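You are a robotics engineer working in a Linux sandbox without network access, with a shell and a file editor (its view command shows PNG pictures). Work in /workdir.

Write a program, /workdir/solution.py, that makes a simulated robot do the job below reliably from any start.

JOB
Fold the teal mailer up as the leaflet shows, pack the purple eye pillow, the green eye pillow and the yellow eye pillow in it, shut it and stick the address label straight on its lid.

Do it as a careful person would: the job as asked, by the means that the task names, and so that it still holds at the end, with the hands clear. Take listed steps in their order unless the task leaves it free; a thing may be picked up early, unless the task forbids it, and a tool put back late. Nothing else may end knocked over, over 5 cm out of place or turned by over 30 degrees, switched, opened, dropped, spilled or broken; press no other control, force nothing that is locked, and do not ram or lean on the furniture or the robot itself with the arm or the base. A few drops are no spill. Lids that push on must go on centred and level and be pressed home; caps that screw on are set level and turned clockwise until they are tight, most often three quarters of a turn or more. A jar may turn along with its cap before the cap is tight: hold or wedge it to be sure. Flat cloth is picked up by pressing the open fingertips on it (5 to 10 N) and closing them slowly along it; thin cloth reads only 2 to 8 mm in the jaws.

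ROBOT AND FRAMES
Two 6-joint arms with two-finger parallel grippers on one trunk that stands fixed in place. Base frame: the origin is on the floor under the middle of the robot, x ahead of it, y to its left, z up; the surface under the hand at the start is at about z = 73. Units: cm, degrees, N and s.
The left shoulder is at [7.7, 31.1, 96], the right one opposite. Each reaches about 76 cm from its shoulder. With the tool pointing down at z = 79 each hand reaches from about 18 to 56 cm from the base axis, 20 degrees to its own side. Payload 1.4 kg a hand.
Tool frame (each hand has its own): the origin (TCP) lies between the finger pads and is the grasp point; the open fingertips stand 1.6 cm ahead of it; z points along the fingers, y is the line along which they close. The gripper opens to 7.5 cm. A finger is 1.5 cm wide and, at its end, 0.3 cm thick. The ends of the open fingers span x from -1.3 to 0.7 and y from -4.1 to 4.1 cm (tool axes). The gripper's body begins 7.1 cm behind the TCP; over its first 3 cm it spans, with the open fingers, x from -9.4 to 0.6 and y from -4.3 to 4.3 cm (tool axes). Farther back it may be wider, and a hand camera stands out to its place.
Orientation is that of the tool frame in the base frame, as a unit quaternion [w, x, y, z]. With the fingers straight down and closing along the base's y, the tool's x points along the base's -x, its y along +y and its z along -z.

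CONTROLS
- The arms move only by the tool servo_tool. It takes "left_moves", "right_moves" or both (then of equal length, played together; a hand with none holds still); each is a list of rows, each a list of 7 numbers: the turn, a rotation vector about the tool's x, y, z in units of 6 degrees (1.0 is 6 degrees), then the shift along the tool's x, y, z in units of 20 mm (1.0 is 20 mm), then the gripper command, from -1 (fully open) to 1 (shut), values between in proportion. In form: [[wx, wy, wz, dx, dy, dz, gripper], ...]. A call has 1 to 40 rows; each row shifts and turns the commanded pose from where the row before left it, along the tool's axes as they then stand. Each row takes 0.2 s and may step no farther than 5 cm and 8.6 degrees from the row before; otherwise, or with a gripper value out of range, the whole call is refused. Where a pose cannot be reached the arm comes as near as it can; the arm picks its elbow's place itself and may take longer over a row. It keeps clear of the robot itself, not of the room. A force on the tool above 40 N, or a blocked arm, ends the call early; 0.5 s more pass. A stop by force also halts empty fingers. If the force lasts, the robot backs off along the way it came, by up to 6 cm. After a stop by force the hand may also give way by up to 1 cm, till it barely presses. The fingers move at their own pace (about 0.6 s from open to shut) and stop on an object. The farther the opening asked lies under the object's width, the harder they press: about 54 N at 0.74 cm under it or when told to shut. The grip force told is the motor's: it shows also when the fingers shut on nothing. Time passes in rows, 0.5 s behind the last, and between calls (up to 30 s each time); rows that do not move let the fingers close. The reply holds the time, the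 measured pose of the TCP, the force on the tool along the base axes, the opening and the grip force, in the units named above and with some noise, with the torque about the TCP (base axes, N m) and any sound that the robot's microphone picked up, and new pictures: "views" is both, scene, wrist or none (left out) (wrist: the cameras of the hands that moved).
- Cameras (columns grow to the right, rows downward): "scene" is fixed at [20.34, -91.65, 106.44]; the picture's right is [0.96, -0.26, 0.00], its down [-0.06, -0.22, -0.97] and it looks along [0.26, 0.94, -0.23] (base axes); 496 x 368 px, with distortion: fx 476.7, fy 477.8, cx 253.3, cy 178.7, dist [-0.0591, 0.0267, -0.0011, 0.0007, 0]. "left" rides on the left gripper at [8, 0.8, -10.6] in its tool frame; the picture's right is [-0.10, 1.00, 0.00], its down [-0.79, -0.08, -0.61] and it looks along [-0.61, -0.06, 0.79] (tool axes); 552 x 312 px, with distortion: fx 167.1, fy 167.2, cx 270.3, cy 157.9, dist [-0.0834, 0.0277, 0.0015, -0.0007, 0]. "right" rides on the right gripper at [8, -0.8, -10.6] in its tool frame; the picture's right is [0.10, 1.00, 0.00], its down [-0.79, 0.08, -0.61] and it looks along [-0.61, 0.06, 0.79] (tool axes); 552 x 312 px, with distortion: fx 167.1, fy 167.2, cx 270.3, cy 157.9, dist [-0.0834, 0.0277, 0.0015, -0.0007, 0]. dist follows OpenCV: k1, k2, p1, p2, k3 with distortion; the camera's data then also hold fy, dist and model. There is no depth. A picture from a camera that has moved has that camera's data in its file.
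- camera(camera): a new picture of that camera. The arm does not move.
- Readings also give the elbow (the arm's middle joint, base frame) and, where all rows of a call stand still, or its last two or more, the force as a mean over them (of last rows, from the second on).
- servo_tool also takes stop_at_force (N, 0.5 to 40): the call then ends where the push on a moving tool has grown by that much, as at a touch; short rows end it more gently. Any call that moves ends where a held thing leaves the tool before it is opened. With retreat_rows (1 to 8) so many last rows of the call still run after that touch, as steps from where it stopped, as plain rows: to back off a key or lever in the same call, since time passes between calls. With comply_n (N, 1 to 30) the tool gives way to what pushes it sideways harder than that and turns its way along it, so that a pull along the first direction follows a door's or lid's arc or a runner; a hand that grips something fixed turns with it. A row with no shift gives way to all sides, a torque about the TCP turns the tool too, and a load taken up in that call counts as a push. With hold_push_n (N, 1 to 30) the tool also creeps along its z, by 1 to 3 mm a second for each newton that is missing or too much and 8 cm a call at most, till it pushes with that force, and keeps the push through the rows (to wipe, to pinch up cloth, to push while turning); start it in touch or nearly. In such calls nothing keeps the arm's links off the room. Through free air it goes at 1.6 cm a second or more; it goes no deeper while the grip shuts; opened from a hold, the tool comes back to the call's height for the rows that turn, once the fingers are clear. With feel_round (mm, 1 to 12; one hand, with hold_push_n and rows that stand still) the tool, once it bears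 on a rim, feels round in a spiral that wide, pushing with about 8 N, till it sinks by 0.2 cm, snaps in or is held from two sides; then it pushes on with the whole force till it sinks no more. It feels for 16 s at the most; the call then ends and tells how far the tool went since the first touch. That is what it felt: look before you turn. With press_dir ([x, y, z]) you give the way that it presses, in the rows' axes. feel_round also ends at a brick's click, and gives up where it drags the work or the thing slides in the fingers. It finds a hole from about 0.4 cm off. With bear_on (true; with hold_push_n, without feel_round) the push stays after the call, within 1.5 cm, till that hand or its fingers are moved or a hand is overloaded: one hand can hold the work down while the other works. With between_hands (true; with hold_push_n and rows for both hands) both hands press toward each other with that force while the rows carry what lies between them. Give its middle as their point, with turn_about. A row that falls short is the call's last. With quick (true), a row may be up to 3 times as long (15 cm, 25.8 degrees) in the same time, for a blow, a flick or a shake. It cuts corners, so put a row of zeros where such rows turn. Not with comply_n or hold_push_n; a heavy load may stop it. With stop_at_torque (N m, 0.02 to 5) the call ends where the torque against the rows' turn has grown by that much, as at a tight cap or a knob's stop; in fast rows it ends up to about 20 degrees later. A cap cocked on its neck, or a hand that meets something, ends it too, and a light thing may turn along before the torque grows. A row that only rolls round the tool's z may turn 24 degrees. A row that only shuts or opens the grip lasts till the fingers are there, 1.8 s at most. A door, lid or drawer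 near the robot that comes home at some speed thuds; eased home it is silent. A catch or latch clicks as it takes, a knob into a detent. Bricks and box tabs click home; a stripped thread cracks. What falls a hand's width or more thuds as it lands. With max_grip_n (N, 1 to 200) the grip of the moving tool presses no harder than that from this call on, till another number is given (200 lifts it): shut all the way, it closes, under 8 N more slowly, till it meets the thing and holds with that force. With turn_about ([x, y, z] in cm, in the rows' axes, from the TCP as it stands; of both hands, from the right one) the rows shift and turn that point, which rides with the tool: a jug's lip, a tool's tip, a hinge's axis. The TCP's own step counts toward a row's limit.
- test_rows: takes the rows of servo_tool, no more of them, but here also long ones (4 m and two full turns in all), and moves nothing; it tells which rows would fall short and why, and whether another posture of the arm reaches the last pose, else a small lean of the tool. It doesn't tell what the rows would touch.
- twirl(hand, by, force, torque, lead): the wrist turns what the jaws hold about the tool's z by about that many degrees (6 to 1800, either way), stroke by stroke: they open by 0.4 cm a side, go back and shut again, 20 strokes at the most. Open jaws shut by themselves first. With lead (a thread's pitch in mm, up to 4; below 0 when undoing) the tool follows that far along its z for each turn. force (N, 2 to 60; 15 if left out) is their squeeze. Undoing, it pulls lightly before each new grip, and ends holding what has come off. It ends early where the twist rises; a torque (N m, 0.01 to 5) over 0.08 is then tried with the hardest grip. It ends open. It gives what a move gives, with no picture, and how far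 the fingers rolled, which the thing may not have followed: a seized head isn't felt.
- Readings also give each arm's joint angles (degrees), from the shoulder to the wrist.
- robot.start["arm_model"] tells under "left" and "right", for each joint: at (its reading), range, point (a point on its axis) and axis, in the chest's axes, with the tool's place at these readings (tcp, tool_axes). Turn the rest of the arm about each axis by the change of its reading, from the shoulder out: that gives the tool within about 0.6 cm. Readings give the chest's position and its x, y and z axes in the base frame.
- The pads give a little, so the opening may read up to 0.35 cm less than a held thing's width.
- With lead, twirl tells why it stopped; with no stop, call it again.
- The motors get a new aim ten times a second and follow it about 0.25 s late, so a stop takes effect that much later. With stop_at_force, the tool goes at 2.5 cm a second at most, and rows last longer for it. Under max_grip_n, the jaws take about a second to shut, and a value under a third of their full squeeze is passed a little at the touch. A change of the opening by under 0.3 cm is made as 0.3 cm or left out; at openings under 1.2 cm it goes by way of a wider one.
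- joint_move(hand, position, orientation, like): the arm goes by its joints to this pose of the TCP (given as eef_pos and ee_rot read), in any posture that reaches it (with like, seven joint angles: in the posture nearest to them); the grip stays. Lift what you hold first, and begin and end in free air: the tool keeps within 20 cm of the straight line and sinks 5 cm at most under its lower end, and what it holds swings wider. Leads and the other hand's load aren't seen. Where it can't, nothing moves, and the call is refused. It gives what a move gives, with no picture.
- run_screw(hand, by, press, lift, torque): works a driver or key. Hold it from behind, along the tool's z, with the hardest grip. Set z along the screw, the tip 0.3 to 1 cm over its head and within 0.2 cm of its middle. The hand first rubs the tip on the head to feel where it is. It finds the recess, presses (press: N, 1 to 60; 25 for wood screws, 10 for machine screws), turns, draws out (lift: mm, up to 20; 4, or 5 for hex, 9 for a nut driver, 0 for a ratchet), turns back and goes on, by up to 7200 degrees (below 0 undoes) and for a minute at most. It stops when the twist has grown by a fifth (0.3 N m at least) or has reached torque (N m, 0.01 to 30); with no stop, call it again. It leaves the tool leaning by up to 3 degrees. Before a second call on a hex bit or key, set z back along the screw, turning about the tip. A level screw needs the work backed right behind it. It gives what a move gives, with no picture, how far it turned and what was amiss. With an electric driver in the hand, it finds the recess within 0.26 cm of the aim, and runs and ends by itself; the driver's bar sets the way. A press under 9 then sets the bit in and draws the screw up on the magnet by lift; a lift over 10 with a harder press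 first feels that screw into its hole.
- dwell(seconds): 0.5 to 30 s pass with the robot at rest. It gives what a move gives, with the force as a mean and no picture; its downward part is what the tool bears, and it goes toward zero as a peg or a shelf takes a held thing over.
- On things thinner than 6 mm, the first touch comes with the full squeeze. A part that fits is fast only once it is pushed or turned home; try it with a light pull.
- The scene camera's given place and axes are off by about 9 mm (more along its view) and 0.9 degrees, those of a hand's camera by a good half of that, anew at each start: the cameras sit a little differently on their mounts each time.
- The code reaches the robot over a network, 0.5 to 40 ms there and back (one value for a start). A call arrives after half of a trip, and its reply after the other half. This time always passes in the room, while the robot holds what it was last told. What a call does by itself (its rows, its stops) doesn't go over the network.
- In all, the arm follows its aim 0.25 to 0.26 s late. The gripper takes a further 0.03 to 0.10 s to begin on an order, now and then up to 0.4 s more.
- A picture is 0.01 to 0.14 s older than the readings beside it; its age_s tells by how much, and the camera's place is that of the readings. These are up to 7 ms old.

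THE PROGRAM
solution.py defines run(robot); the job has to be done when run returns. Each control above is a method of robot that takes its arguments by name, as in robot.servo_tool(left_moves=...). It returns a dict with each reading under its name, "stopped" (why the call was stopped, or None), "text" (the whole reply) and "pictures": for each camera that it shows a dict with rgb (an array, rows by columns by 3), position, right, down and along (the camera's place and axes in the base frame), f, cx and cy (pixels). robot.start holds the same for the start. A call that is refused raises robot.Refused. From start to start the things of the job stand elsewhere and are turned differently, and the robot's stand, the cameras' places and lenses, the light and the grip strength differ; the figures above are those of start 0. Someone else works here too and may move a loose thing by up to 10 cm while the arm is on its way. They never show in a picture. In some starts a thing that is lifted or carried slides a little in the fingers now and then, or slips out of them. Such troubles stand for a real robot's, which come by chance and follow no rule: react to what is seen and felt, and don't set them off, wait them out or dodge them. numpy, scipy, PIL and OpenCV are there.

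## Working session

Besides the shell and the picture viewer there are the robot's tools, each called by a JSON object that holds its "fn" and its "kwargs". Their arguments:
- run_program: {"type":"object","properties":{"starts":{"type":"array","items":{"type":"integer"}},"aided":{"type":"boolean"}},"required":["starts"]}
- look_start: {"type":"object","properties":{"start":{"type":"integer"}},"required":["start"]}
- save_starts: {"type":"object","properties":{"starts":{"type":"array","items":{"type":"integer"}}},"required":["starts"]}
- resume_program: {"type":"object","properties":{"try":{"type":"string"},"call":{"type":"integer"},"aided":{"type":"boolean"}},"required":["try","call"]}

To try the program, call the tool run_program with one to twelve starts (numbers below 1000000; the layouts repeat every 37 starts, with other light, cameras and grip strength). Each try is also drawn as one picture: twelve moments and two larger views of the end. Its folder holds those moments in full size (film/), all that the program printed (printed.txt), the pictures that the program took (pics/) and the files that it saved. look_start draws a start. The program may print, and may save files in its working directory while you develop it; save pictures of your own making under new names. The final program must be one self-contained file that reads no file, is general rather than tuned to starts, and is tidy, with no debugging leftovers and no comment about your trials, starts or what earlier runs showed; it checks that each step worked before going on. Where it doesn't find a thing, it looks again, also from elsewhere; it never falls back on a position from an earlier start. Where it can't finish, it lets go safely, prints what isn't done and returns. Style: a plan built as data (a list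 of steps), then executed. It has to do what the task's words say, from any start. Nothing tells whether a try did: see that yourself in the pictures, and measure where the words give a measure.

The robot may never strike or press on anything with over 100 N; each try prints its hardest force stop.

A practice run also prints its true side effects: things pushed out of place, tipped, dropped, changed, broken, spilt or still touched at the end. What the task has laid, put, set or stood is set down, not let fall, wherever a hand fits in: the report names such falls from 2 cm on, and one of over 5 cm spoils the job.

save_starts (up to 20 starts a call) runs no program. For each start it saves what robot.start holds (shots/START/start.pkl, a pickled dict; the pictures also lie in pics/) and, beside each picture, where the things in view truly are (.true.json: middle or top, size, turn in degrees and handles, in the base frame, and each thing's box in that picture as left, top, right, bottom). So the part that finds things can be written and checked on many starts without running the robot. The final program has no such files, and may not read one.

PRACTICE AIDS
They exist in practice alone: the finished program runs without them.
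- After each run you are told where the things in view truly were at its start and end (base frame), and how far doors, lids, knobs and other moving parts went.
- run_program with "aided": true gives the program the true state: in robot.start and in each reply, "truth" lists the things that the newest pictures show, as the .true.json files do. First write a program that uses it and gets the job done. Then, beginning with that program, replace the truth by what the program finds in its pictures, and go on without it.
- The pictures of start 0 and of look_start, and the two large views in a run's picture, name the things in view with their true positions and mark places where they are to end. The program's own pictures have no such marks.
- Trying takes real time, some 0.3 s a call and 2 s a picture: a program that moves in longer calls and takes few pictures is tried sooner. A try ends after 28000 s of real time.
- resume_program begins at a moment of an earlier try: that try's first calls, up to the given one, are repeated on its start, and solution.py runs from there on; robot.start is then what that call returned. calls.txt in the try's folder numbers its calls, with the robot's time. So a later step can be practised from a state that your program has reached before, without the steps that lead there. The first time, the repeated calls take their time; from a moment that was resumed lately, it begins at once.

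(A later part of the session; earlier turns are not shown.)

```bash
cd /workdir; cat src/7a_poses.py
```

```text
# ---------------------------------------------------------------- how the hands stand to the card

def flat_pinch(card, u, v, length, R, opening):
    """One finger on a crease at (u, v), the other beyond the edge of the panel; the tool point is the former."""
    out = card.towards(0, np.sign(v))
    R = rot(np.cross(out, EZ), -2.3) @ R
    at = tip(-np.sign(R[:, 1] @ out) * (opening / 2 + .15), -.3 - .7 * np.clip(8 * R[2, 0], -1, 1))
    return Way(card.at(u, v, .25) - out * max(opening - length - .45, .15), R, opening, at)


def rolled(card, way, a):
    """A flat pinch, rolled about its crease so that the panel rises."""
    return way.turned(way.p, rot(card.towards(np.sign((way.p - card.centre) @ card.axes()[:, 1]), 0), a))


def inner_handle(card, a, up, tilt, u):
    """Open fingers before and round the right inner wall at a degrees, and shut ones that hold it `up` degrees."""
    below = 6.4 * sind(up - a) + .8
    r = max(3, (below * cosd(up) + .45) / sind(up))
    grip = Way(card.at(u, -17.9 - r * cosd(up), .15 + r * sind(up)), card.ori(tilt, up - 90), 0, tip())
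    around = grip.but(o=below + 1.5, at=tip(below / 2 - .75))
    return [around.but((7.5 - r) * card.towards(0, -cosd(up), sind(up))), around, grip]


def pin(card, u, v, *tilts):
    return Way(card.at(u, v, .3), card.ori(*tilts), 0, tip())


def under_lid(card, a, rest=0, o=None, du=None):
    """The left hand's lower finger bears the lid while the back wall stands at a degrees."""
    along, behind = card.towards(cosd(a), 0, sind(a)), lambda a: card.towards(sind(a), 0, -cosd(a))
    r, o = ramp(a, 8, 12, 25, 9, 100, 9, 135, 9.8), (.7 if a < 60 else 2.5) if o is None else o
    du = ramp(a, 10, -.2, 40, -.25, 70, -.3, 90, -.3, 115, -.12, 145, -.1) if du is None else du
    wrist = card.towards(du, 1, ramp(a, 10, .4, 25, .3, 60, .25, 90, .3, 115, .35, 145, .42))
    p = card.at(6.65, ramp(a, 8, 10.5, 25, 8.6, 70, 8.6, 100, 8.9), .15) + r * along + .3 * behind(a)
    R = frame(-wrist, y=behind(a - ramp(a, 90, 0, 115, 15)))
    return Way(p, R, o, tip(o / 2 + .15), -behind(a) * crease(a, 21, rest) / r)


def under_wing(card, v):
    return under_lid(card, 3, o=3).slack(p=card.at(19, v, .4))


def round_lid(card, a):
    """Open fingers on either side of the lid, and the way there."""
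    way = under_lid(card, a, du=0).slack(o=6, at=tip(1.1))
    return [way.but(card.towards(0, 8, 2.4)), way]


def behind_wall(card, a, rest=0, push=0, out=0):
    """Shut fingers behind the lid and, farther over, behind the back wall itself."""
    r, behind = ramp(a, 80, 10, 90, 9.5, 102, 8, 115, 5.3), card.towards(sind(a), 0, -cosd(a))
    p = card.at(6.65 + r * cosd(a), ramp(a, 80, 9, 102, 8) + out, .15 + r * sind(a)) + .45 * behind
    tilt, lean = ramp(a, 80, 62, 115, 40, 140, 20), ramp(a, 60, 12, 75, 5, 115, -15, 140, -10)
    R = card.ori(tilt, lean, ramp(a, 80, 75, 140, 62))
    return Way(p, R, 0, tip(), -behind * (push + crease(a, 21, rest) / r))


def ear_handle(card, a, o=0, out=0):
    """The left front ear between the fingers, with the front wall at a degrees."""
    R, swing = card.axes() @ rot(EY, a), ramp(a, 0, 0, 20, 12, 45, 25, 70, 33)
    up, along = -R[:, 0], R @ vec(0, cosd(30), sind(30))
    fingers = frame(-along * cosd(swing) - up * sind(swing), y=R @ vec(0, sind(30), -cosd(30)))
    force = R[:, 2] * crease(a, 21) / 3.4 * (o == 0)
    return Way(card.at(-6.65, 10.5 + out, .15) + 3.6 * up + 2.2 * along, fingers, o, tip(), force)


def wall_clamp(card, o, push=9, u=-6.1):
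    """The right hand's rear finger stands on the base, behind the front wall."""
    return Way(card.at(u, -7.5, .3), card.ori(-20, 2 * (o < 1), 90), o, tip(-o / 2), -push * EZ)


def behind_ear(card, h, wall, a):
    """Shut fingers that push an ear which stands at a degrees."""
    k, name = SIDE[h], f'{h} {wall} ear'
    R, t = card.frames({name: a})[name]
    if wall == 'back':
        u = ramp(a, 30, 9.5, 80, 9.95)
        tilts = (ramp(a, 10, -12, 60, -25, 100, -35, 150, -42), k * ramp(a, 0, 47, 100, 32, 165, 22),
                 k * ramp(a, 20, 0, 60, 15))
    else:
        u, tilts = -9.95, (ramp(a, 100, 0, 150, 10), k * ramp(a, 100, 20, 150, 30), k * 30)
    p = t + R @ vec(u, k * 14.8, ramp(a, -26, -1.9, 0, -1.3, 60, -.7))
    return Way(p, card.ori(*tilts), 0, tip(), R[:, 2] * crease(a, 6) / 4.3)


def beside_ear(card, h, wall, a):
    """From where the fingers get behind an ear."""
    return behind_ear(card, h, wall, a).slack(card.towards(0, 3 * SIDE[h], 2.5) if wall == 'back' else 5 * EZ)


def ear_tips(card, a, o=0, push=0):
    """The tips of both left ears between the fingers, with the back wall at a degrees."""
    p = card.on('left back ear', 7.85, 15.6, 0, {'back': a, 'left back ear': 90})
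    return Way(p, card.ori(ramp(a, 70, -52, 91, -40)), o, tip(), -push * EZ)


def before_wing(card, a):
    return Way(card.on('left wing', 20, 13.7, .6, {'left wing': a}), card.ori(-40, 25), 0, tip(x=-1))


def under_side(card, h, v):
    return Way(card.at(0, SIDE[h] * v, .8), card.ori(-33, 50 if h == LEFT else -36), 0, tip())


def rolling(card, h, outer, bend, r, lean, o=None):
    """One finger on the inner wall, r from its crease. With no opening given, the other bears the outer wall."""
    def way(a):
        return vec(cosd(a), sind(a))

    k, top, inner = SIDE[h], ramp(bend, 0, 0, 40, 9, 100, 16, 150, 25, 180, 70), outer + bend
    lever, normal = 6.53 * way(outer) + .68 * way(outer + top) + r * way(inner), way(inner + 90)
    p, force = vec(10.8, .15) + lever - .33 * normal, normal * crease(outer, 13) / max(lever @ way(inner), 8)
    if outer > 80:
        force = ramp(inner, 140, -1.5, 180, -2, 255, -1), min(normal[1] * (crease(bend - top, 13) / r + .7), -.5)
    if o is None:
        o = max((.15 - (lever - .33 * normal) @ way(outer - 90)) / (way(-lean) @ way(outer - 90)) - .15, .9)
    R = card.ori(ramp(inner, 205, -33, 255, -42), k * lean)
    return Way(card.at(1.5, k * p[0], p[1]), R, o, tip(-k * (o / 2 + .15)), card.towards(0, k * force[0], force[1]))


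def rolls(card, h, flat=False):
    """The waypoints that roll a side wall up and over, as far as 55 degrees past level."""
    rising = ((10, 12, 4.8), (14, 20, 4.4), (25, 35, 3.8), (40, 48, 3.5)) if flat else (
        (6, 46, 2.4), (18, 50, 2.4), (32, 54, 2.6), (45, 57, 3))
    return [rolling(card, h, *stage) for stage in (
        *((*stage, 50, 0) for stage in rising), (56, 60, 3.4, 50, 3), (67, 66, 3.8, 50, 6.5), (80, 72, 4.2, 50),
        (91, 90, 4.6, 36), (91, 115, 4.7, 20), (91, 145, 4.6, 8))]


def side_grip(card, h, u, z, tilt, o):
    return Way(card.at(u, SIDE[h] * 10.46, z), card.ori(tilt), o, tip())


def palm_on_side(card, h, o):
    return Way(card.at(-4.3, SIDE[h] * 10.46, 7.2), card.ori(-47), o, vec(.5, 0, -7.1))


def face_grip(card, h, name, u, v, swing, o, angles, forward=0, up=1):
    """Fingers from the side on both faces of the lid or one of its flaps."""
    R, t = card.frames(angles)[name]
    fingers = R @ frame((-sind(swing), -SIDE[h] * cosd(swing), 0), x=-EX * up)
    return Way(t + R @ vec(u, SIDE[h] * v, forward), fingers, o, tip())


def tuck_grip(card, a, o=0, v=6.8):
    way = face_grip(card, LEFT, 'tuck', 29.3, v, 15, o, {'tuck': a}, up=-1)
    return way.but(T=card.towards(0, -1) * crease(a, 19) / 100 * (o == 0))


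def wing_grip(card, h, a, o=0, v=11.8):
    way = face_grip(card, h, f'{h} wing', 20.3, v, 32, o, {f'{h} wing': a})
    return way.but(T=-SIDE[h] * EZ * crease(a, 12) / 100 * (o == 0))


def beside_lid(card, h, a, gap, v):
    """One finger behind the lid, which stands at a degrees, and the other so far in front of it."""
    u, swing = (20.6, 15) if h == LEFT else (21.6, 17)
    return face_grip(card, h, 'lid', u, v, swing, gap + .8, {'lid': a}, gap / 2 - .4)


def behind_wing(card, h, a, rest):
    r = ramp(a, 40, 2.7, 90, 3.7, 120, 4)
    way = beside_lid(card, h, 0, r * sind(a) + .15, 9.7 + r * cosd(a) + .15 * sind(a))
    return way.but(F=card.towards(0, -SIDE[h]) * crease(a + 4, 12, rest) / r * sind(a))


def lid_grip(card, h, a, share=1.):
    """The lid and its folded wing between the fingers, with its hinge pressed down."""
    way, force = beside_lid(card, h, a, 1.1, 6.6), -5 * EZ
    torque = np.cross(card.at(6.65, SIDE[h] * 7, 6.65) - way.p, force) + card.towards(0, -1) * crease(a, 19)
    return way.but(o=0, F=force * share, T=torque * share / 100)


def backstop(card):
    return Way(card.at(7.3, 2, 5.6), card.ori(47, 0, 75), 0, tip())


def straddle(card, lid, tuck, r, tilt, o=None):
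    """One finger on the tuck flap, r from its crease, and the other on the lid."""
    def way(a):
        return card.towards(-sind(a), 0, cosd(a))

    corner, across = card.at(6.65, 0, 6.66) + 12.94 * way(lid), card.towards(cosd(tilt), 0, -sind(tilt))
    p, normal = corner + r * way(lid + tuck) - .15 * way(lid + tuck + 90), -way(lid + 90)
    if o is None:
        o = np.clip(((corner - p) @ normal + .15) / (across @ normal), 0, 7.5)
    R = frame(card.towards(-sind(tilt), 0, -cosd(tilt)), x=card.towards(0, -1))
    bend = crease(tuck, 19, 49) / r
    pull = (crease(lid, 21, 30) - bend * (r + 12.94 * cosd(tuck))) / (12.94 * sind(tuck))
    force = bend * way(lid + tuck + 90) + pull * way(lid + tuck)
    return Way(p, R @ rot(EY, -10), o, tip(-np.sign(R[:, 1] @ across) * o / 2), force)


def level_pinch(p, heading, dip, o):
    """Fingers one above the other."""
    return Way(p, frame(vec(cosd(heading) * cosd(dip), sind(heading) * cosd(dip), -sind(dip)), y=-EZ), o, tip())


def label_hold(swing):
    """How the fingers hold the label: their swing from its long side, and their place along and across it."""
    return swing, -3.2, -swing / 40


def label_grip(label, hold, o=0):
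    """The end of the label that hangs over its feeder, between the fingers."""
    swing, along, across = hold
    return level_pinch(label.centre + label.R @ vec(along, across, 0), label.yaw + swing, 30, o)


def on_lid(card, u, z=0):
    """A point of the line along which the label is to lie."""
    return card.on('lid', 19.7 - u, -2, -.15 - z)


def laying(card, hold, a, z=0):
    """The held end of the label, which leans by a degrees and whose far end is z above the lid."""
    swing, along, across = hold
    p = on_lid(card, 4.5 - (4.5 - along) * cosd(a), (4.5 - along) * sind(a) + z) + card.towards(0, across)
    return level_pinch(p, card.yaw + swing, np.clip(a - 3, 22, 30), 0)


def showing(card):
    """The held label, with its face to the left hand."""
    return level_pinch(card.at(-3, -3, 15), 60, 28, 0)


def watching(point, axes, slant, roll):
    """The left hand's camera looks at a point from 19 cm, about along the z of these axes."""
    return Way(point, axes @ rot(EY, slant) @ rot(EZ, roll) @ rot(EY, -16) @ DOWN, 7.5, vec(2.8, .8, 7.7))


def on_label(card, u, *tilts):
    return Way(on_lid(card, u), card.ori(*tilts), 0, tip())


def pillow_grip(pillow, turn, tilt, along, lean, twist=0):
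    p = pillow.centre + rot(EZ, pillow.yaw + turn) @ vec(along, 0, -.55 + 3 * abs(sind(lean)) + .5 * abs(sind(tilt)))
    return Way(p, rot(EZ, pillow.yaw + turn + twist) @ rot(EX, -lean) @ rot(EY, tilt) @ DOWN, 7.5, tip())


def pillow_balls(pillow, way):
    """Balls that fill a pillow, in the frame of the tool that has gripped it."""
    points = pillow.centre + vec(*itertools.product((-5, -2.5, 2.5, 5), (-1.8, 1.8), (0,))) @ pillow.R.T
    return np.c_[(points - way.point()) @ way.R, np.full((len(points), 2), (.9, FINGER))]


def stacked(card, level):
    return Block(card.at(1, 0, .3 + PILLOW[2] * (level + .5)), card.yaw + 90, PILLOW, 0)


# The waypoints that decide where the card should lie for each part of the work.

def flat_work(card):
    pinch = flat_pinch(card, 19.6, 9.7, 5.34, card.ori(-35), 6.6)
    return {LEFT: [pinch, rolled(card, pinch, 38), under_wing(card, 16.7),
                   *(under_lid(card, a) for a in (8, 25, 55, 90, 120, 146)), round_lid(card, 70)[0],
                   behind_wall(card, 59, out=8), *(behind_wall(card, a) for a in (70, 110, 156))],
            RIGHT: [*inner_handle(card, 26, 58, -15, -4.5), pin(card, -3.5, -9.2, -12, -50),
                    pin(card, -5.2, -14.8, 5, -35)]}


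def front_work(card):
    card = card.copy(angles={'front': 86, 'back': 75})
    return {LEFT: [flat_pinch(card, -9.5, 10.5, 6.02, card.ori(), 7.3), ear_handle(card, 0, 2.2, 5),
                   ear_handle(card, 70), round_lid(card, 80)[0], ear_tips(card, 69), ear_tips(card, 91),
                   *(behind_ear(card, LEFT, wall, a) for wall in ('front', 'back') for a in (-26, 60, 160))],
            RIGHT: [pin(card, .5, -6, -22, -25), wall_clamp(card, 7.5), wall_clamp(card, 0)]}


def side_work(card, h):
    card = card.copy(angles={'front': 86, 'back': 90})
    return {h: [under_side(card, h, 25.7), *rolls(card, h), palm_on_side(card, h, 0), beside_ear(card, h, 'back', -26),
                *(behind_ear(card, h, wall, a) for wall in ('front', 'back') for a in (-26, 60, 160))],
            OTHER[h]: [ear_tips(card, 91) if h == RIGHT else side_grip(card, RIGHT, 1.5, 1, -38, 0)]}


def lid_work(card):
    card = card.copy(angles={'back': 90})
    ways = {h: [wing_grip(card, h, 3, 3.5, 17.5), wing_grip(card, h, 78), beside_lid(card, h, 0, 1.7, 16.5),
                lid_grip(card, h, 0)] for h in HANDS}
    ways[LEFT] += [tuck_grip(card, 0, 3, 12), tuck_grip(card, 50), tuck_grip(card, 104), lid_grip(card, LEFT, 58)]
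    ways[RIGHT] += [side_grip(card, RIGHT, -1, 3, -42, 0)]
    return ways


def pack_work(card):
    return {LEFT: [pillow_grip(stacked(card, 0), 180, tilt, 0, -12).but(z * EZ) for tilt in (0, -20) for z in (0, 9)],
            RIGHT: [side_grip(card, RIGHT, -1, 3, -42, 0)]}


def shut_work(card):
    card, hold = card.copy(angles={'back': 90, 'lid': 90}), label_hold(0)
    return {LEFT: [backstop(card).but(card.towards(1.5, 0, 1)), beside_lid(card, LEFT, 29, 3.4, 15),
                   lid_grip(card, LEFT, 29)],
            RIGHT: [straddle(card, 30, 49, 3.9, -20), straddle(card, 56, 114, 3.6, -30), laying(card, hold, 33, 3),
                    laying(card, hold, 6).but(card.towards(-5, 0))]}
```

```bash
cd /workdir; cat src/2_arms.py src/3_card.py
```

```text
# ---------------------------------------------------------------- the arms

STIFFNESS = vec(80, 80, 80, 10, 10, 10)
PLAY = vec(.22, .32, .3, .28, .3, .25)
RANGE = vec((-148, 173), (-88, 118), (22, 175), (-88, 88), (2, 178), (-118, 118))
UPPER, FORE, LINK, WRIST = 26.4, vec(-6, 0, 24.5), 7.39, vec(4.4, 0, 16.63)
FINGER, PALM, MOTOR, CAMERA, JOINT, FOREARM, UPPER_ARM = range(7)
# Spread of the errors of joint zeros, tool shift and turn, shoulder shift and turn, and joint scales.
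ERROR_SPREAD = np.repeat([3, .1, .3, .7, .6, .8], [6, 3, 3, 3, 3, 6])


def hand_balls(opening, side):
    """Balls (x, y, z, radius, part) that fill the hand, in the tool frame."""
    balls = []
    for z, back, thick in ((1.3, -.9, .35), (0, -1.6, .6), (-1.5, -2.6, 1), (-3, -4, 1.4), (-4.5, -5.6, 1.9),
                           (-6, -7.6, 2.4)):
        r = max(thick / 2, .3)
        balls += [(x, k * (opening + thick) / 2, z, r, FINGER)
                  for k in (-1, 1) for x in np.linspace(back + r, .6 - r, max(2, int((.6 - back) / 1.2)))]
    balls += [(x, y, -8.6, 1.6, PALM) for x in (-7.9, -5.5, -3.3, -.9) for y in (-3.3, -1.1, 1.1, 3.3)]
    balls += [(-4.4, 0, z, 3, MOTOR) for z in (-12, -14.5, -17, -19)]
    balls += [(x, 0, -11, 1, CAMERA) for x in (0, 2, 4, 6)] + [(8.5, .8 * side, -11.2, 1.8, CAMERA)]
    return np.array(balls)


class Arm:
    """Kinematics of one arm, both as its motors read it and as it truly stands."""

    def __init__(self, chest, hand):
        self.side = SIDE[hand]
        self.base = vec(*chest) + vec(6, 30 * self.side, 0)
        self.errors, self.offset, self.load = np.zeros(len(ERROR_SPREAD)), ZERO, np.zeros((0, 5))

    def chain(self, q):
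        """Tool place and orientation as read, and a point on and the direction of each joint's axis."""
        q, k = np.moveaxis(q, -1, 0), self.side
        R1 = rot(EZ, -k * q[0])
        R2, R3, R4 = (R1 @ rot(EY, a) for a in np.cumsum(q[1:4], 0))
        R = R4 @ rot(EX, k * (90 - q[4])) @ rot(EZ, -k * q[5])
        P2 = self.base + 2 * R1[..., 0]
        P3 = P2 + UPPER * R2[..., 2]
        P4 = P3 + R3 @ FORE
        P5 = P4 + LINK * R4[..., 2]
        points = np.stack([P2 * 0 + self.base, P2, P3, P4, P5, P5], -2)
        axes = np.stack([-k * R1[..., 2], R1[..., 1], R1[..., 1], R1[..., 1], -k * R4[..., 0], -k * R[..., 2]], -2)
        return P5 + R @ WRIST, R, points, axes

    def inverse(self, p, R):
        """The joint angles at which the tool is read at this pose."""
        C, k, fore = p - R @ WRIST - self.base, self.side, norm(FORE)
        yaw = np.degrees(np.arctan2(C[..., 1], C[..., 0]))
        M = rot(EZ, -yaw) @ R
        pitch = np.degrees(np.arctan2(M[..., 0, 2], M[..., 2, 2]) + np.pi / 4) % 360 - 45
        r, z = norm(C[..., :2]) - 2 - LINK * sind(pitch), C[..., 2] - LINK * cosd(pitch)
        bend = np.arccos(np.clip((r * r + z * z - UPPER ** 2 - fore ** 2) / (2 * UPPER * fore), -1, 1))
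        q2 = np.degrees(np.arctan2(r, z) - np.arctan2(fore * np.sin(bend), UPPER + fore * np.cos(bend)))
        q3 = np.degrees(bend - np.arctan2(FORE[0], FORE[2]))
        q5 = 90 + k * np.degrees(np.arcsin(np.clip(M[..., 1, 2], -1, 1)))
        q6 = -k * np.degrees(np.arctan2(M[..., 1, 0], M[..., 1, 1]))
        return np.stack([-k * yaw, q2, q3, pitch - q2 - q3, q5, q6], -1)

    def true(self, q, errors=None):
        """Where the tool truly is at these joint readings."""
        e, offset = (self.errors, self.offset) if errors is None else (errors, ZERO)
        p, R = self.chain(q + e[:6] + e[18:] * (q - vec(30, 40, 95, 40, 90, 0)) / 57)[:2]
        lean, foot = from_rotvec(np.radians(e[15:18])), self.base - 4.1 * EZ
        R = lean @ R
        return foot + offset + e[12:15] + (p - foot) @ lean.T + R @ e[6:9], R @ from_rotvec(np.radians(e[9:12]))

    def solve(self, p, R):
        """The joint readings at which the tool truly has this pose."""
        aim_p, aim_R = p, R
        for _ in range(5):
            q = self.inverse(aim_p, aim_R)
            got_p, got_R = self.true(q)
            aim_p, aim_R = aim_p + p - got_p, R @ flip(got_R) @ aim_R
        return q

    def nearest(self, p, R, at=ZERO):
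        """As solve, but within the joints' ranges: the tool point `at` keeps its place and the orientation gives."""
        q, low, high = self.solve(p, R), RANGE[:, 0] + 2.5, RANGE[:, 1] - 2.5
        if ((q >= low) & (q <= high)).all():
            return q
        for _ in range(12):
            q = np.clip(q, low, high)
            (got_p, got_R), (points, axes) = self.true(q), self.chain(q)[2:]
            place = got_p + got_R @ at
            miss = np.concatenate([p + R @ at - place, 2 * to_rotvec(R @ flip(got_R))], -1)
            J = np.concatenate([np.cross(axes, place[..., None, :] - points), 2 * axes], -1)
            free = np.ones(q.shape, bool)
            for _ in range(3):
                K = J * free[..., None]
                step = np.linalg.solve(K @ flip(K) + .02 * np.eye(6), K @ miss[..., None])[..., 0]
                free &= ~((q <= low) & (step < 0) | (q >= high) & (step > 0))
            q = q + np.clip(np.degrees(step) * free, -15, 15)
        return np.clip(q, low, high)

    def joints(self, way):
        return self.nearest(way.point(), way.R, way.at)

    def miss(self, q, way):
        """By how many cm and degrees the tool misses a waypoint."""
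        p, R = self.true(q)
        return norm(way.p - p - R @ way.at), np.degrees(norm(to_rotvec(way.R @ R.T)))

    @staticmethod
    def margin(q):
        return np.minimum(q - RANGE[:, 0], RANGE[:, 1] - q).min(-1)

    def sag(self, q, way, share):
        """How far the soft joints must be commanded beyond q to exert that share of a waypoint's load."""
        p, R, points, axes = self.chain(q)
        levers = np.cross(axes, (p + R @ way.at)[..., None, :] - points) / 100
        return np.degrees((levers @ way.F + axes @ way.T) * share / STIFFNESS)

    def balls(self, q, opening):
        """Centres, radii and parts of balls that fill the arm."""
        p, R = self.true(q)
        points, axes = (np.moveaxis(a, -2, 0)[..., None, :] for a in self.chain(q)[2:])
        hand, t = np.r_[hand_balls(opening, self.side), self.load], np.linspace(0, 1, 8)[:, None]
        along = unit(points[3] - points[2])
        knee = points[2] + along * 1.4 + np.cross(along, axes[2]) * 5.8
        centres = [p[..., None, :] + hand[:, :3] @ flip(R), points[4] + self.side * 5.45 * axes[4], points[3],
                   knee + (points[3] - knee) * t, points[1] + (points[2] - points[1]) * t]
        return (np.concatenate(centres, -2), np.r_[hand[:, 3], 3.4, 4, [3.3] * 8, [3.8] * 8],
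                np.r_[hand[:, 4], JOINT, JOINT, [FOREARM] * 8, [UPPER_ARM] * 8])


def clearance(balls, other=None, card=None, blocks=None, fingers=False):
    """Room to spare at each posture, by obstacle. The fingers may touch the card unless `fingers` is set."""
    C, r, part = balls
    room = {'table': np.where(part > FINGER, C[..., 2] - 1.2, 999) - TABLE,
            'shelf': np.hypot(np.maximum(C[..., 0] - 16.5, 0), np.maximum(C[..., 2] - 83.4, 0)) - 1.8,
            'shoulder': norm(np.maximum(np.abs(np.abs(C) - vec(8, 30, 90)) - vec(7, 5, 9), 0)) - 1.2}
    room['shelf'][..., part >= FOREARM] = room['shoulder'][..., part >= JOINT] = 99
    if other is not None:
        room['arm'] = (norm(C[..., None, :] - other[0]) - other[1]).min(-1) - 2.2
    if card is not None:
        room['card'] = np.where(fingers | (part > FINGER), card.query(C)[0] - .5, 99)
    for name, block in (blocks or {}).items():
        room[name] = block.distance(C) - block.room
    return {name: (d - r).min(-1) for name, d in room.items()}


class Driver:
    """Leads the arms through waypoints, allowing for their calibration, softness and friction."""

    def __init__(self, robot):
        self.robot, self.last, self.clicks, self.adrift = robot, robot.start, 0, set()
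        self.arm = {h: Arm(robot.start['chest position'], h) for h in HANDS}
        self.command, self.way, self.aim, self.lead, self.trim = {}, {}, {}, {}, {}
        for h in HANDS:
            self.restart(h, self.opening(h))

    def reading(self, h):
        return vec(*self.last[h + '_eef_pos']), Rotation.from_quat(np.roll(self.last[h + '_ee_rot'], -1)).as_matrix()

    def q(self, h):
        return self.arm[h].inverse(*self.reading(h))

    def pose(self, h):
        return self.arm[h].true(self.q(h))

    def point(self, h, at):
        p, R = self.pose(h)
        return p + R @ at

    def opening(self, h):
        return self.last[h + '_opening']

    def force(self, h):
        return vec(*self.last[h + '_ft_force'])

    def balls(self, h):
        return self.arm[h].balls(self.q(h), self.opening(h))

    def restart(self, h, opening):
        """Go on from where the arm is."""
        self.command[h], self.aim[h], self.way[h] = self.reading(h), self.q(h), Way(*self.pose(h), opening)
        self.lead[h], self.trim[h] = np.zeros(6), np.zeros(6)

    def recalibrate(self, h, errors):
        self.arm[h].errors = errors
        self.way[h] = Way(*self.arm[h].true(self.aim[h]), self.way[h].o)

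    def set_offset(self, h, offset):
        self.way[h], self.arm[h].offset = self.way[h].but(offset - self.arm[h].offset), offset

    def heard(self, reply):
        self.last = reply
        self.clicks += reply['text'].count('click')
        return reply

    def wait(self, seconds):
        self.heard(self.robot.dwell(seconds=seconds))

    def leg(self, h, end, q_end, rows):
        """The poses to command, row by row, on the way to the next waypoint."""
        arm, start, t = self.arm[h], self.way[h], np.arange(1, rows + 1)[:, None] / rows
        if end.joint:
            Q, self.trim[h] = self.aim[h] + (q_end - self.aim[h]) * t, np.zeros(6)
        else:
            R = start.R @ from_rotvec(to_rotvec(start.R.T @ end.R) * t)
            Q = arm.nearest(start.point(end.at) * (1 - t) + end.p * t - R @ end.at, R, end.at)
        lead = []
        for step in np.diff(Q, axis=0, prepend=[self.aim[h]]):
            self.lead[h] = np.clip(self.lead[h] + 1.5 * step, -PLAY, PLAY)
            lead.append(self.lead[h])
        self.way[h], self.aim[h] = end, q_end
        places, turns = arm.chain(Q + lead + self.trim[h] + arm.sag(Q, start, 1 - t) + arm.sag(Q, end, t))[:2]
        return [(p, R, end.o) for p, R in zip(places, turns)]

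    def goals(self, ways, speed, turn):
        ends = {h: [self.arm[h].joints(w) for w in ws] for h, ws in ways.items()}
        for h, ws in ways.items():
            if any((self.arm[h].miss(q, w) > vec(1.5, 25)).any() for q, w in zip(ends[h], ws)):
                raise Trouble(f'the {h} hand cannot reach')
        goals = {h: [] for h in ways}
        for i in range(len(next(iter(ways.values())))):
            seconds = .2
            for h, ws in ways.items():
                a, b = self.way[h], ws[i]
                seconds = max(seconds, np.abs(ends[h][i] - self.aim[h]).max() / max(turn, 40), norm(b.F - a.F) / 20,
                              norm(b.p - a.point(b.at)) / speed, np.degrees(norm(to_rotvec(a.R.T @ b.R))) / turn)
            for h, ws in ways.items():
                end = ws[i].but(o=self.way[h].o if ws[i].o is None else ws[i].o, joint=ws[i].joint)
                goals[h] += self.leg(h, end, ends[h][i], int(np.ceil(seconds * 5 - 1e-3)))
        return goals

    def rows(self, goals):
        """The servo rows that lead through these commanded poses, and the goal that each row serves."""
        rows, now, serves = {h: [] for h in goals}, dict(self.command), []
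        for i in range(len(next(iter(goals.values())))):
            steps = {h: (g[i][0] - now[h][0], to_rotvec(now[h][1].T @ g[i][1])) for h, g in goals.items()}
            n = int(max(max(norm(d) / 4.8, np.degrees(norm(w)) / 8.4) for d, w in steps.values())) + 1
            serves += [i] * n
            for h, (d, w) in steps.items():
                grip = np.clip(1 - goals[h][i][2] / 3.75, -1, 1)
                rows[h] += [np.r_[np.degrees(w) / 6 / n, d @ now[h][1] @ from_rotvec(w * j / n) / n / 2, grip].tolist()
                            for j in range(n)]
                now[h] = goals[h][i][:2]
        return rows, serves

    def move(self, ways, speed=10, turn=35, hold=0, grip=None):
        """Move one hand, or both together, through a waypoint or a list of them."""
        ways = {h: w if isinstance(w, list) else [w] for h, w in ways.items()}
        goals = {h: g + g[-1:] * hold for h, g in self.goals(ways, speed, turn).items()}
        for _ in range(6):
            stop, done = self.play(goals, {'max_grip_n': grip} if grip else {})
            if not stop:
                self.command.update({h: g[-1][:2] for h, g in goals.items()})
                return self.synchronise(*self.adrift)
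            if 'held thing' not in stop:
                break
            # Card that slides through the fingers on purpose ends the call too: play the remaining rows.
            goals = {h: g[done:] for h, g in goals.items()}
            self.command.update({h: g[0][:2] for h, g in goals.items()})
            self.synchronise(*HANDS)
        self.wait(1)
        for h in HANDS:
            self.restart(h, self.way[h].o)
        self.synchronise(*HANDS)
        raise Trouble(stop)

    def play(self, goals, options):
        """Gives the reason, if the rows were cut short, and the goal at which that was."""
        rows, serves = self.rows(goals)
        for first in range(0, len(serves), 40):
            part = {h + '_moves': r[first:first + 40] for h, r in rows.items()}
            reply = self.heard(self.robot.servo_tool(**part, **options))
            stop = reply['stopped'] or ('a pose is out of reach' if 'out of reach' in reply['text'] else '')
            if stop:
                row = re.search(r'row (\d+)', stop)
                return stop, serves[min(first + int(row[1]) - 1 if row else first, len(serves) - 1)]
        return None, None

    def synchronise(self, *hands):
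        """Rows are steps from the commanded pose, which is unknown after a stop: give that pose outright."""
        for h in hands:
            p, R = self.command[h]
            try:
                self.heard(self.robot.joint_move(hand=h, position=p.tolist(), like=self.last[h + '_joint angles'],
                                                 orientation=np.roll(Rotation.from_matrix(R).as_quat(), 1).tolist()))
                self.adrift.discard(h)
            except self.robot.Refused:
                self.adrift.add(h)

    def settle(self, h, tolerance=.15):
        """Trim away what the hand has come to rest off its waypoint."""
        way = self.way[h]
        for _ in range(3):
            miss, twist = self.arm[h].miss(self.q(h), Way(*self.arm[h].true(self.aim[h])))
            if miss < tolerance and twist < 6 * tolerance:
                break
            self.trim[h] = self.trim[h] + self.aim[h] - self.q(h)
            self.move({h: way.but()})


# ---------------------------------------------------------------- the mailer

def card_panels():
    """Parent, a point of the crease, the direction away from it and the outline of each panel of the flat card.

    The origin is the middle of the base; u runs from its front to its back and v to the left.
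    """
    def mirrored(half):
        return half + [(u, -v) for u, v in half[::-1]]

    panels = {'base': (None, None, None, mirrored([(-6.65, 10.8), (6.65, 10.8)])),
              'front': ('base', (-6.65, 0), (-1, 0), mirrored([(-6.65, 10.45), (-13.12, 10.45)])),
              'back': ('base', (6.65, 0), (1, 0), mirrored([(6.65, 10.45), (13.16, 10.45)])),
              'lid': ('back', (13.16, 0), (1, 0), mirrored([(13.16, 9.7), (26.1, 9.7)])),
              'tuck': ('lid', (26.1, 0), (1, 0), mirrored([(26.1, 9.3), (30.3, 9.1), (31.28, 8.67), (31.88, 7.6)]))}
    ear = [(6.9, 10.5), (6.9, 16.1), (7.3, 16.52), (11.3, 16.52), (12.78, 14.1), (12.92, 10.5)]
    wing = [(13.3, 9.7), (14.3, 11.88), (16.5, 13.82), (18.7, 15.04), (23.3, 15.04), (25.2, 9.7)]
    for h, k in SIDE.items():
        for name, parent, v, outline in (
                ('front ear', 'front', 10.5, [(-u, v) for u, v in ear]), ('back ear', 'back', 10.5, ear),
                ('outer', 'base', 10.8, [(-6.7, 10.8), (-6.7, 17.33), (6.7, 17.33), (6.7, 10.8)]),
                ('top', f'{h} outer', 17.33, [(-6.43, 17.33), (-6.43, 18.01), (6.43, 18.01), (6.43, 17.33)]),
                ('inner', f'{h} top', 18.01, [(-6.43, 18.01), (-6.18, 24.27), (6.18, 24.27), (6.43, 18.01)]),
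                ('wing', 'lid', 9.7, wing)):
            panels[f'{h} {name}'] = parent, (0, k * v), (0, k), [(u, k * v) for u, v in outline]
    return panels


def outline_samples():
    """Points along the panels' edges: their panel, place, outward direction and the crease that they lie on."""
    samples = []
    for i, (name, (_, _, _, outline)) in enumerate(PANELS.items()):
        outline = vec(*outline)
        for a, b in zip(outline, np.roll(outline, -1, 0)):
            length, along = norm(b - a), unit(b - a)
            out = vec(along[1], -along[0]) * np.sign((a - outline.mean(0)) @ vec(along[1], -along[0]))
            on = [j for j, (other, (parent, point, away, _)) in enumerate(PANELS.items())
                  if parent and name in (parent, other) and abs(out @ away) > .99 and abs((a - point) @ away) < .2]
            for t in np.linspace(.4, length - .4, int(length / .7)) if length > 1.2 else ():
                u, v = a + t * along
                notch_or_tab = u < -13 and abs(v) < 1.4 or abs(v) > 24 and 2.1 < abs(u) < 5
                if not notch_or_tab:
                    samples.append((i, (u, v, 0), (*out, 0), on[0] if on else -1))
    return [np.array(column) for column in zip(*samples)]


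def panel_grid(outline):
    outline = np.float32(outline)
    us, vs = (np.linspace(a, b, int((b - a) / .7) + 2) for a, b in zip(outline.min(0), outline.max(0)))
    return vec(*[(u, v, 0) for u in us for v in vs if cv2.pointPolygonTest(outline, (float(u), float(v)), True) > -.1])


def ancestors(name):
    return [name] + ancestors(PANELS[name][0]) if name else []


PANELS = card_panels()
NAMES = list(PANELS)
CORNERS = vec(*[[(*o[min(i, len(o) - 1)], 0) for i in range(8)] for *_, o in PANELS.values()])
CARRIES = np.array([[hinge in ancestors(name) for hinge in NAMES] for name in NAMES])
GRIDS = {name: panel_grid(panel[3]) for name, panel in PANELS.items()}
EDGE_PANEL, EDGE_POINT, EDGE_OUT, EDGE_CREASE = outline_samples()


def crease(angle, length, rest=0):
    """The moment, in N cm, that holds a crease of this length at this angle."""
    return length / 42 * np.clip(angle - rest, 0, .33 * angle + 10.7)


class Card:
    """The mailer's place on the table and the angle of each crease."""

    def __init__(self, x, y, yaw):
        self.centre, self.yaw = vec(x, y, TABLE), yaw
        self.angle = dict.fromkeys(PANELS, 0.)

    def copy(self, place=None, angles=()):
        card = Card(*(place if place is not None else self.place()))
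        card.angle = {**self.angle, **dict(angles)}
        return card

    def place(self):
        return vec(*self.centre[:2], self.yaw)

    def axes(self):
        return rot(EZ, self.yaw)

    def towards(self, u, v, z=0):
        return vec(u * cosd(self.yaw) - v * sind(self.yaw), u * sind(self.yaw) + v * cosd(self.yaw), z)

    def at(self, u, v, z=0):
        return self.centre + self.towards(u, v, z)

    def ori(self, tilt=0, lean=0, roll=0):
        """Fingers down, with the wrist tilted along u and leaning along v, and all that turned by roll."""
        return rot(EZ, self.yaw + roll) @ rot(EX, -lean) @ rot(EY, tilt) @ DOWN

    def frames(self, angles=()):
        """For each panel the rotation and shift that take the flat card's coordinates to the base frame."""
        angle, frames = {**self.angle, **dict(angles)}, {'base': (self.axes(), self.centre + .15 * EZ)}
        for name, (parent, point, away, _) in list(PANELS.items())[1:]:
            (R, t), turn, point = frames[parent], rot((away[1], -away[0], 0), angle[name]), vec(*point, 0)
            frames[name] = R @ turn, t + R @ (point - turn @ point)
        return frames

    def on(self, name, u, v, w=0, angles=()):
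        R, t = self.frames(angles)[name]
        return t + R @ vec(u, v, w)

    def corners(self):
        R, t = (np.array(a) for a in zip(*self.frames().values()))
        return t[:, None] + CORNERS @ flip(R)

    def cloud(self):
        return np.vstack([t + GRIDS[name] @ R.T for name, (R, t) in self.frames().items()])

    def raised(self):
        """A search tree of the points that stand off the table, or None."""
        points = self.cloud()
        points = points[points[:, 2] > TABLE + .8]
        return cKDTree(points) if len(points) else None
```

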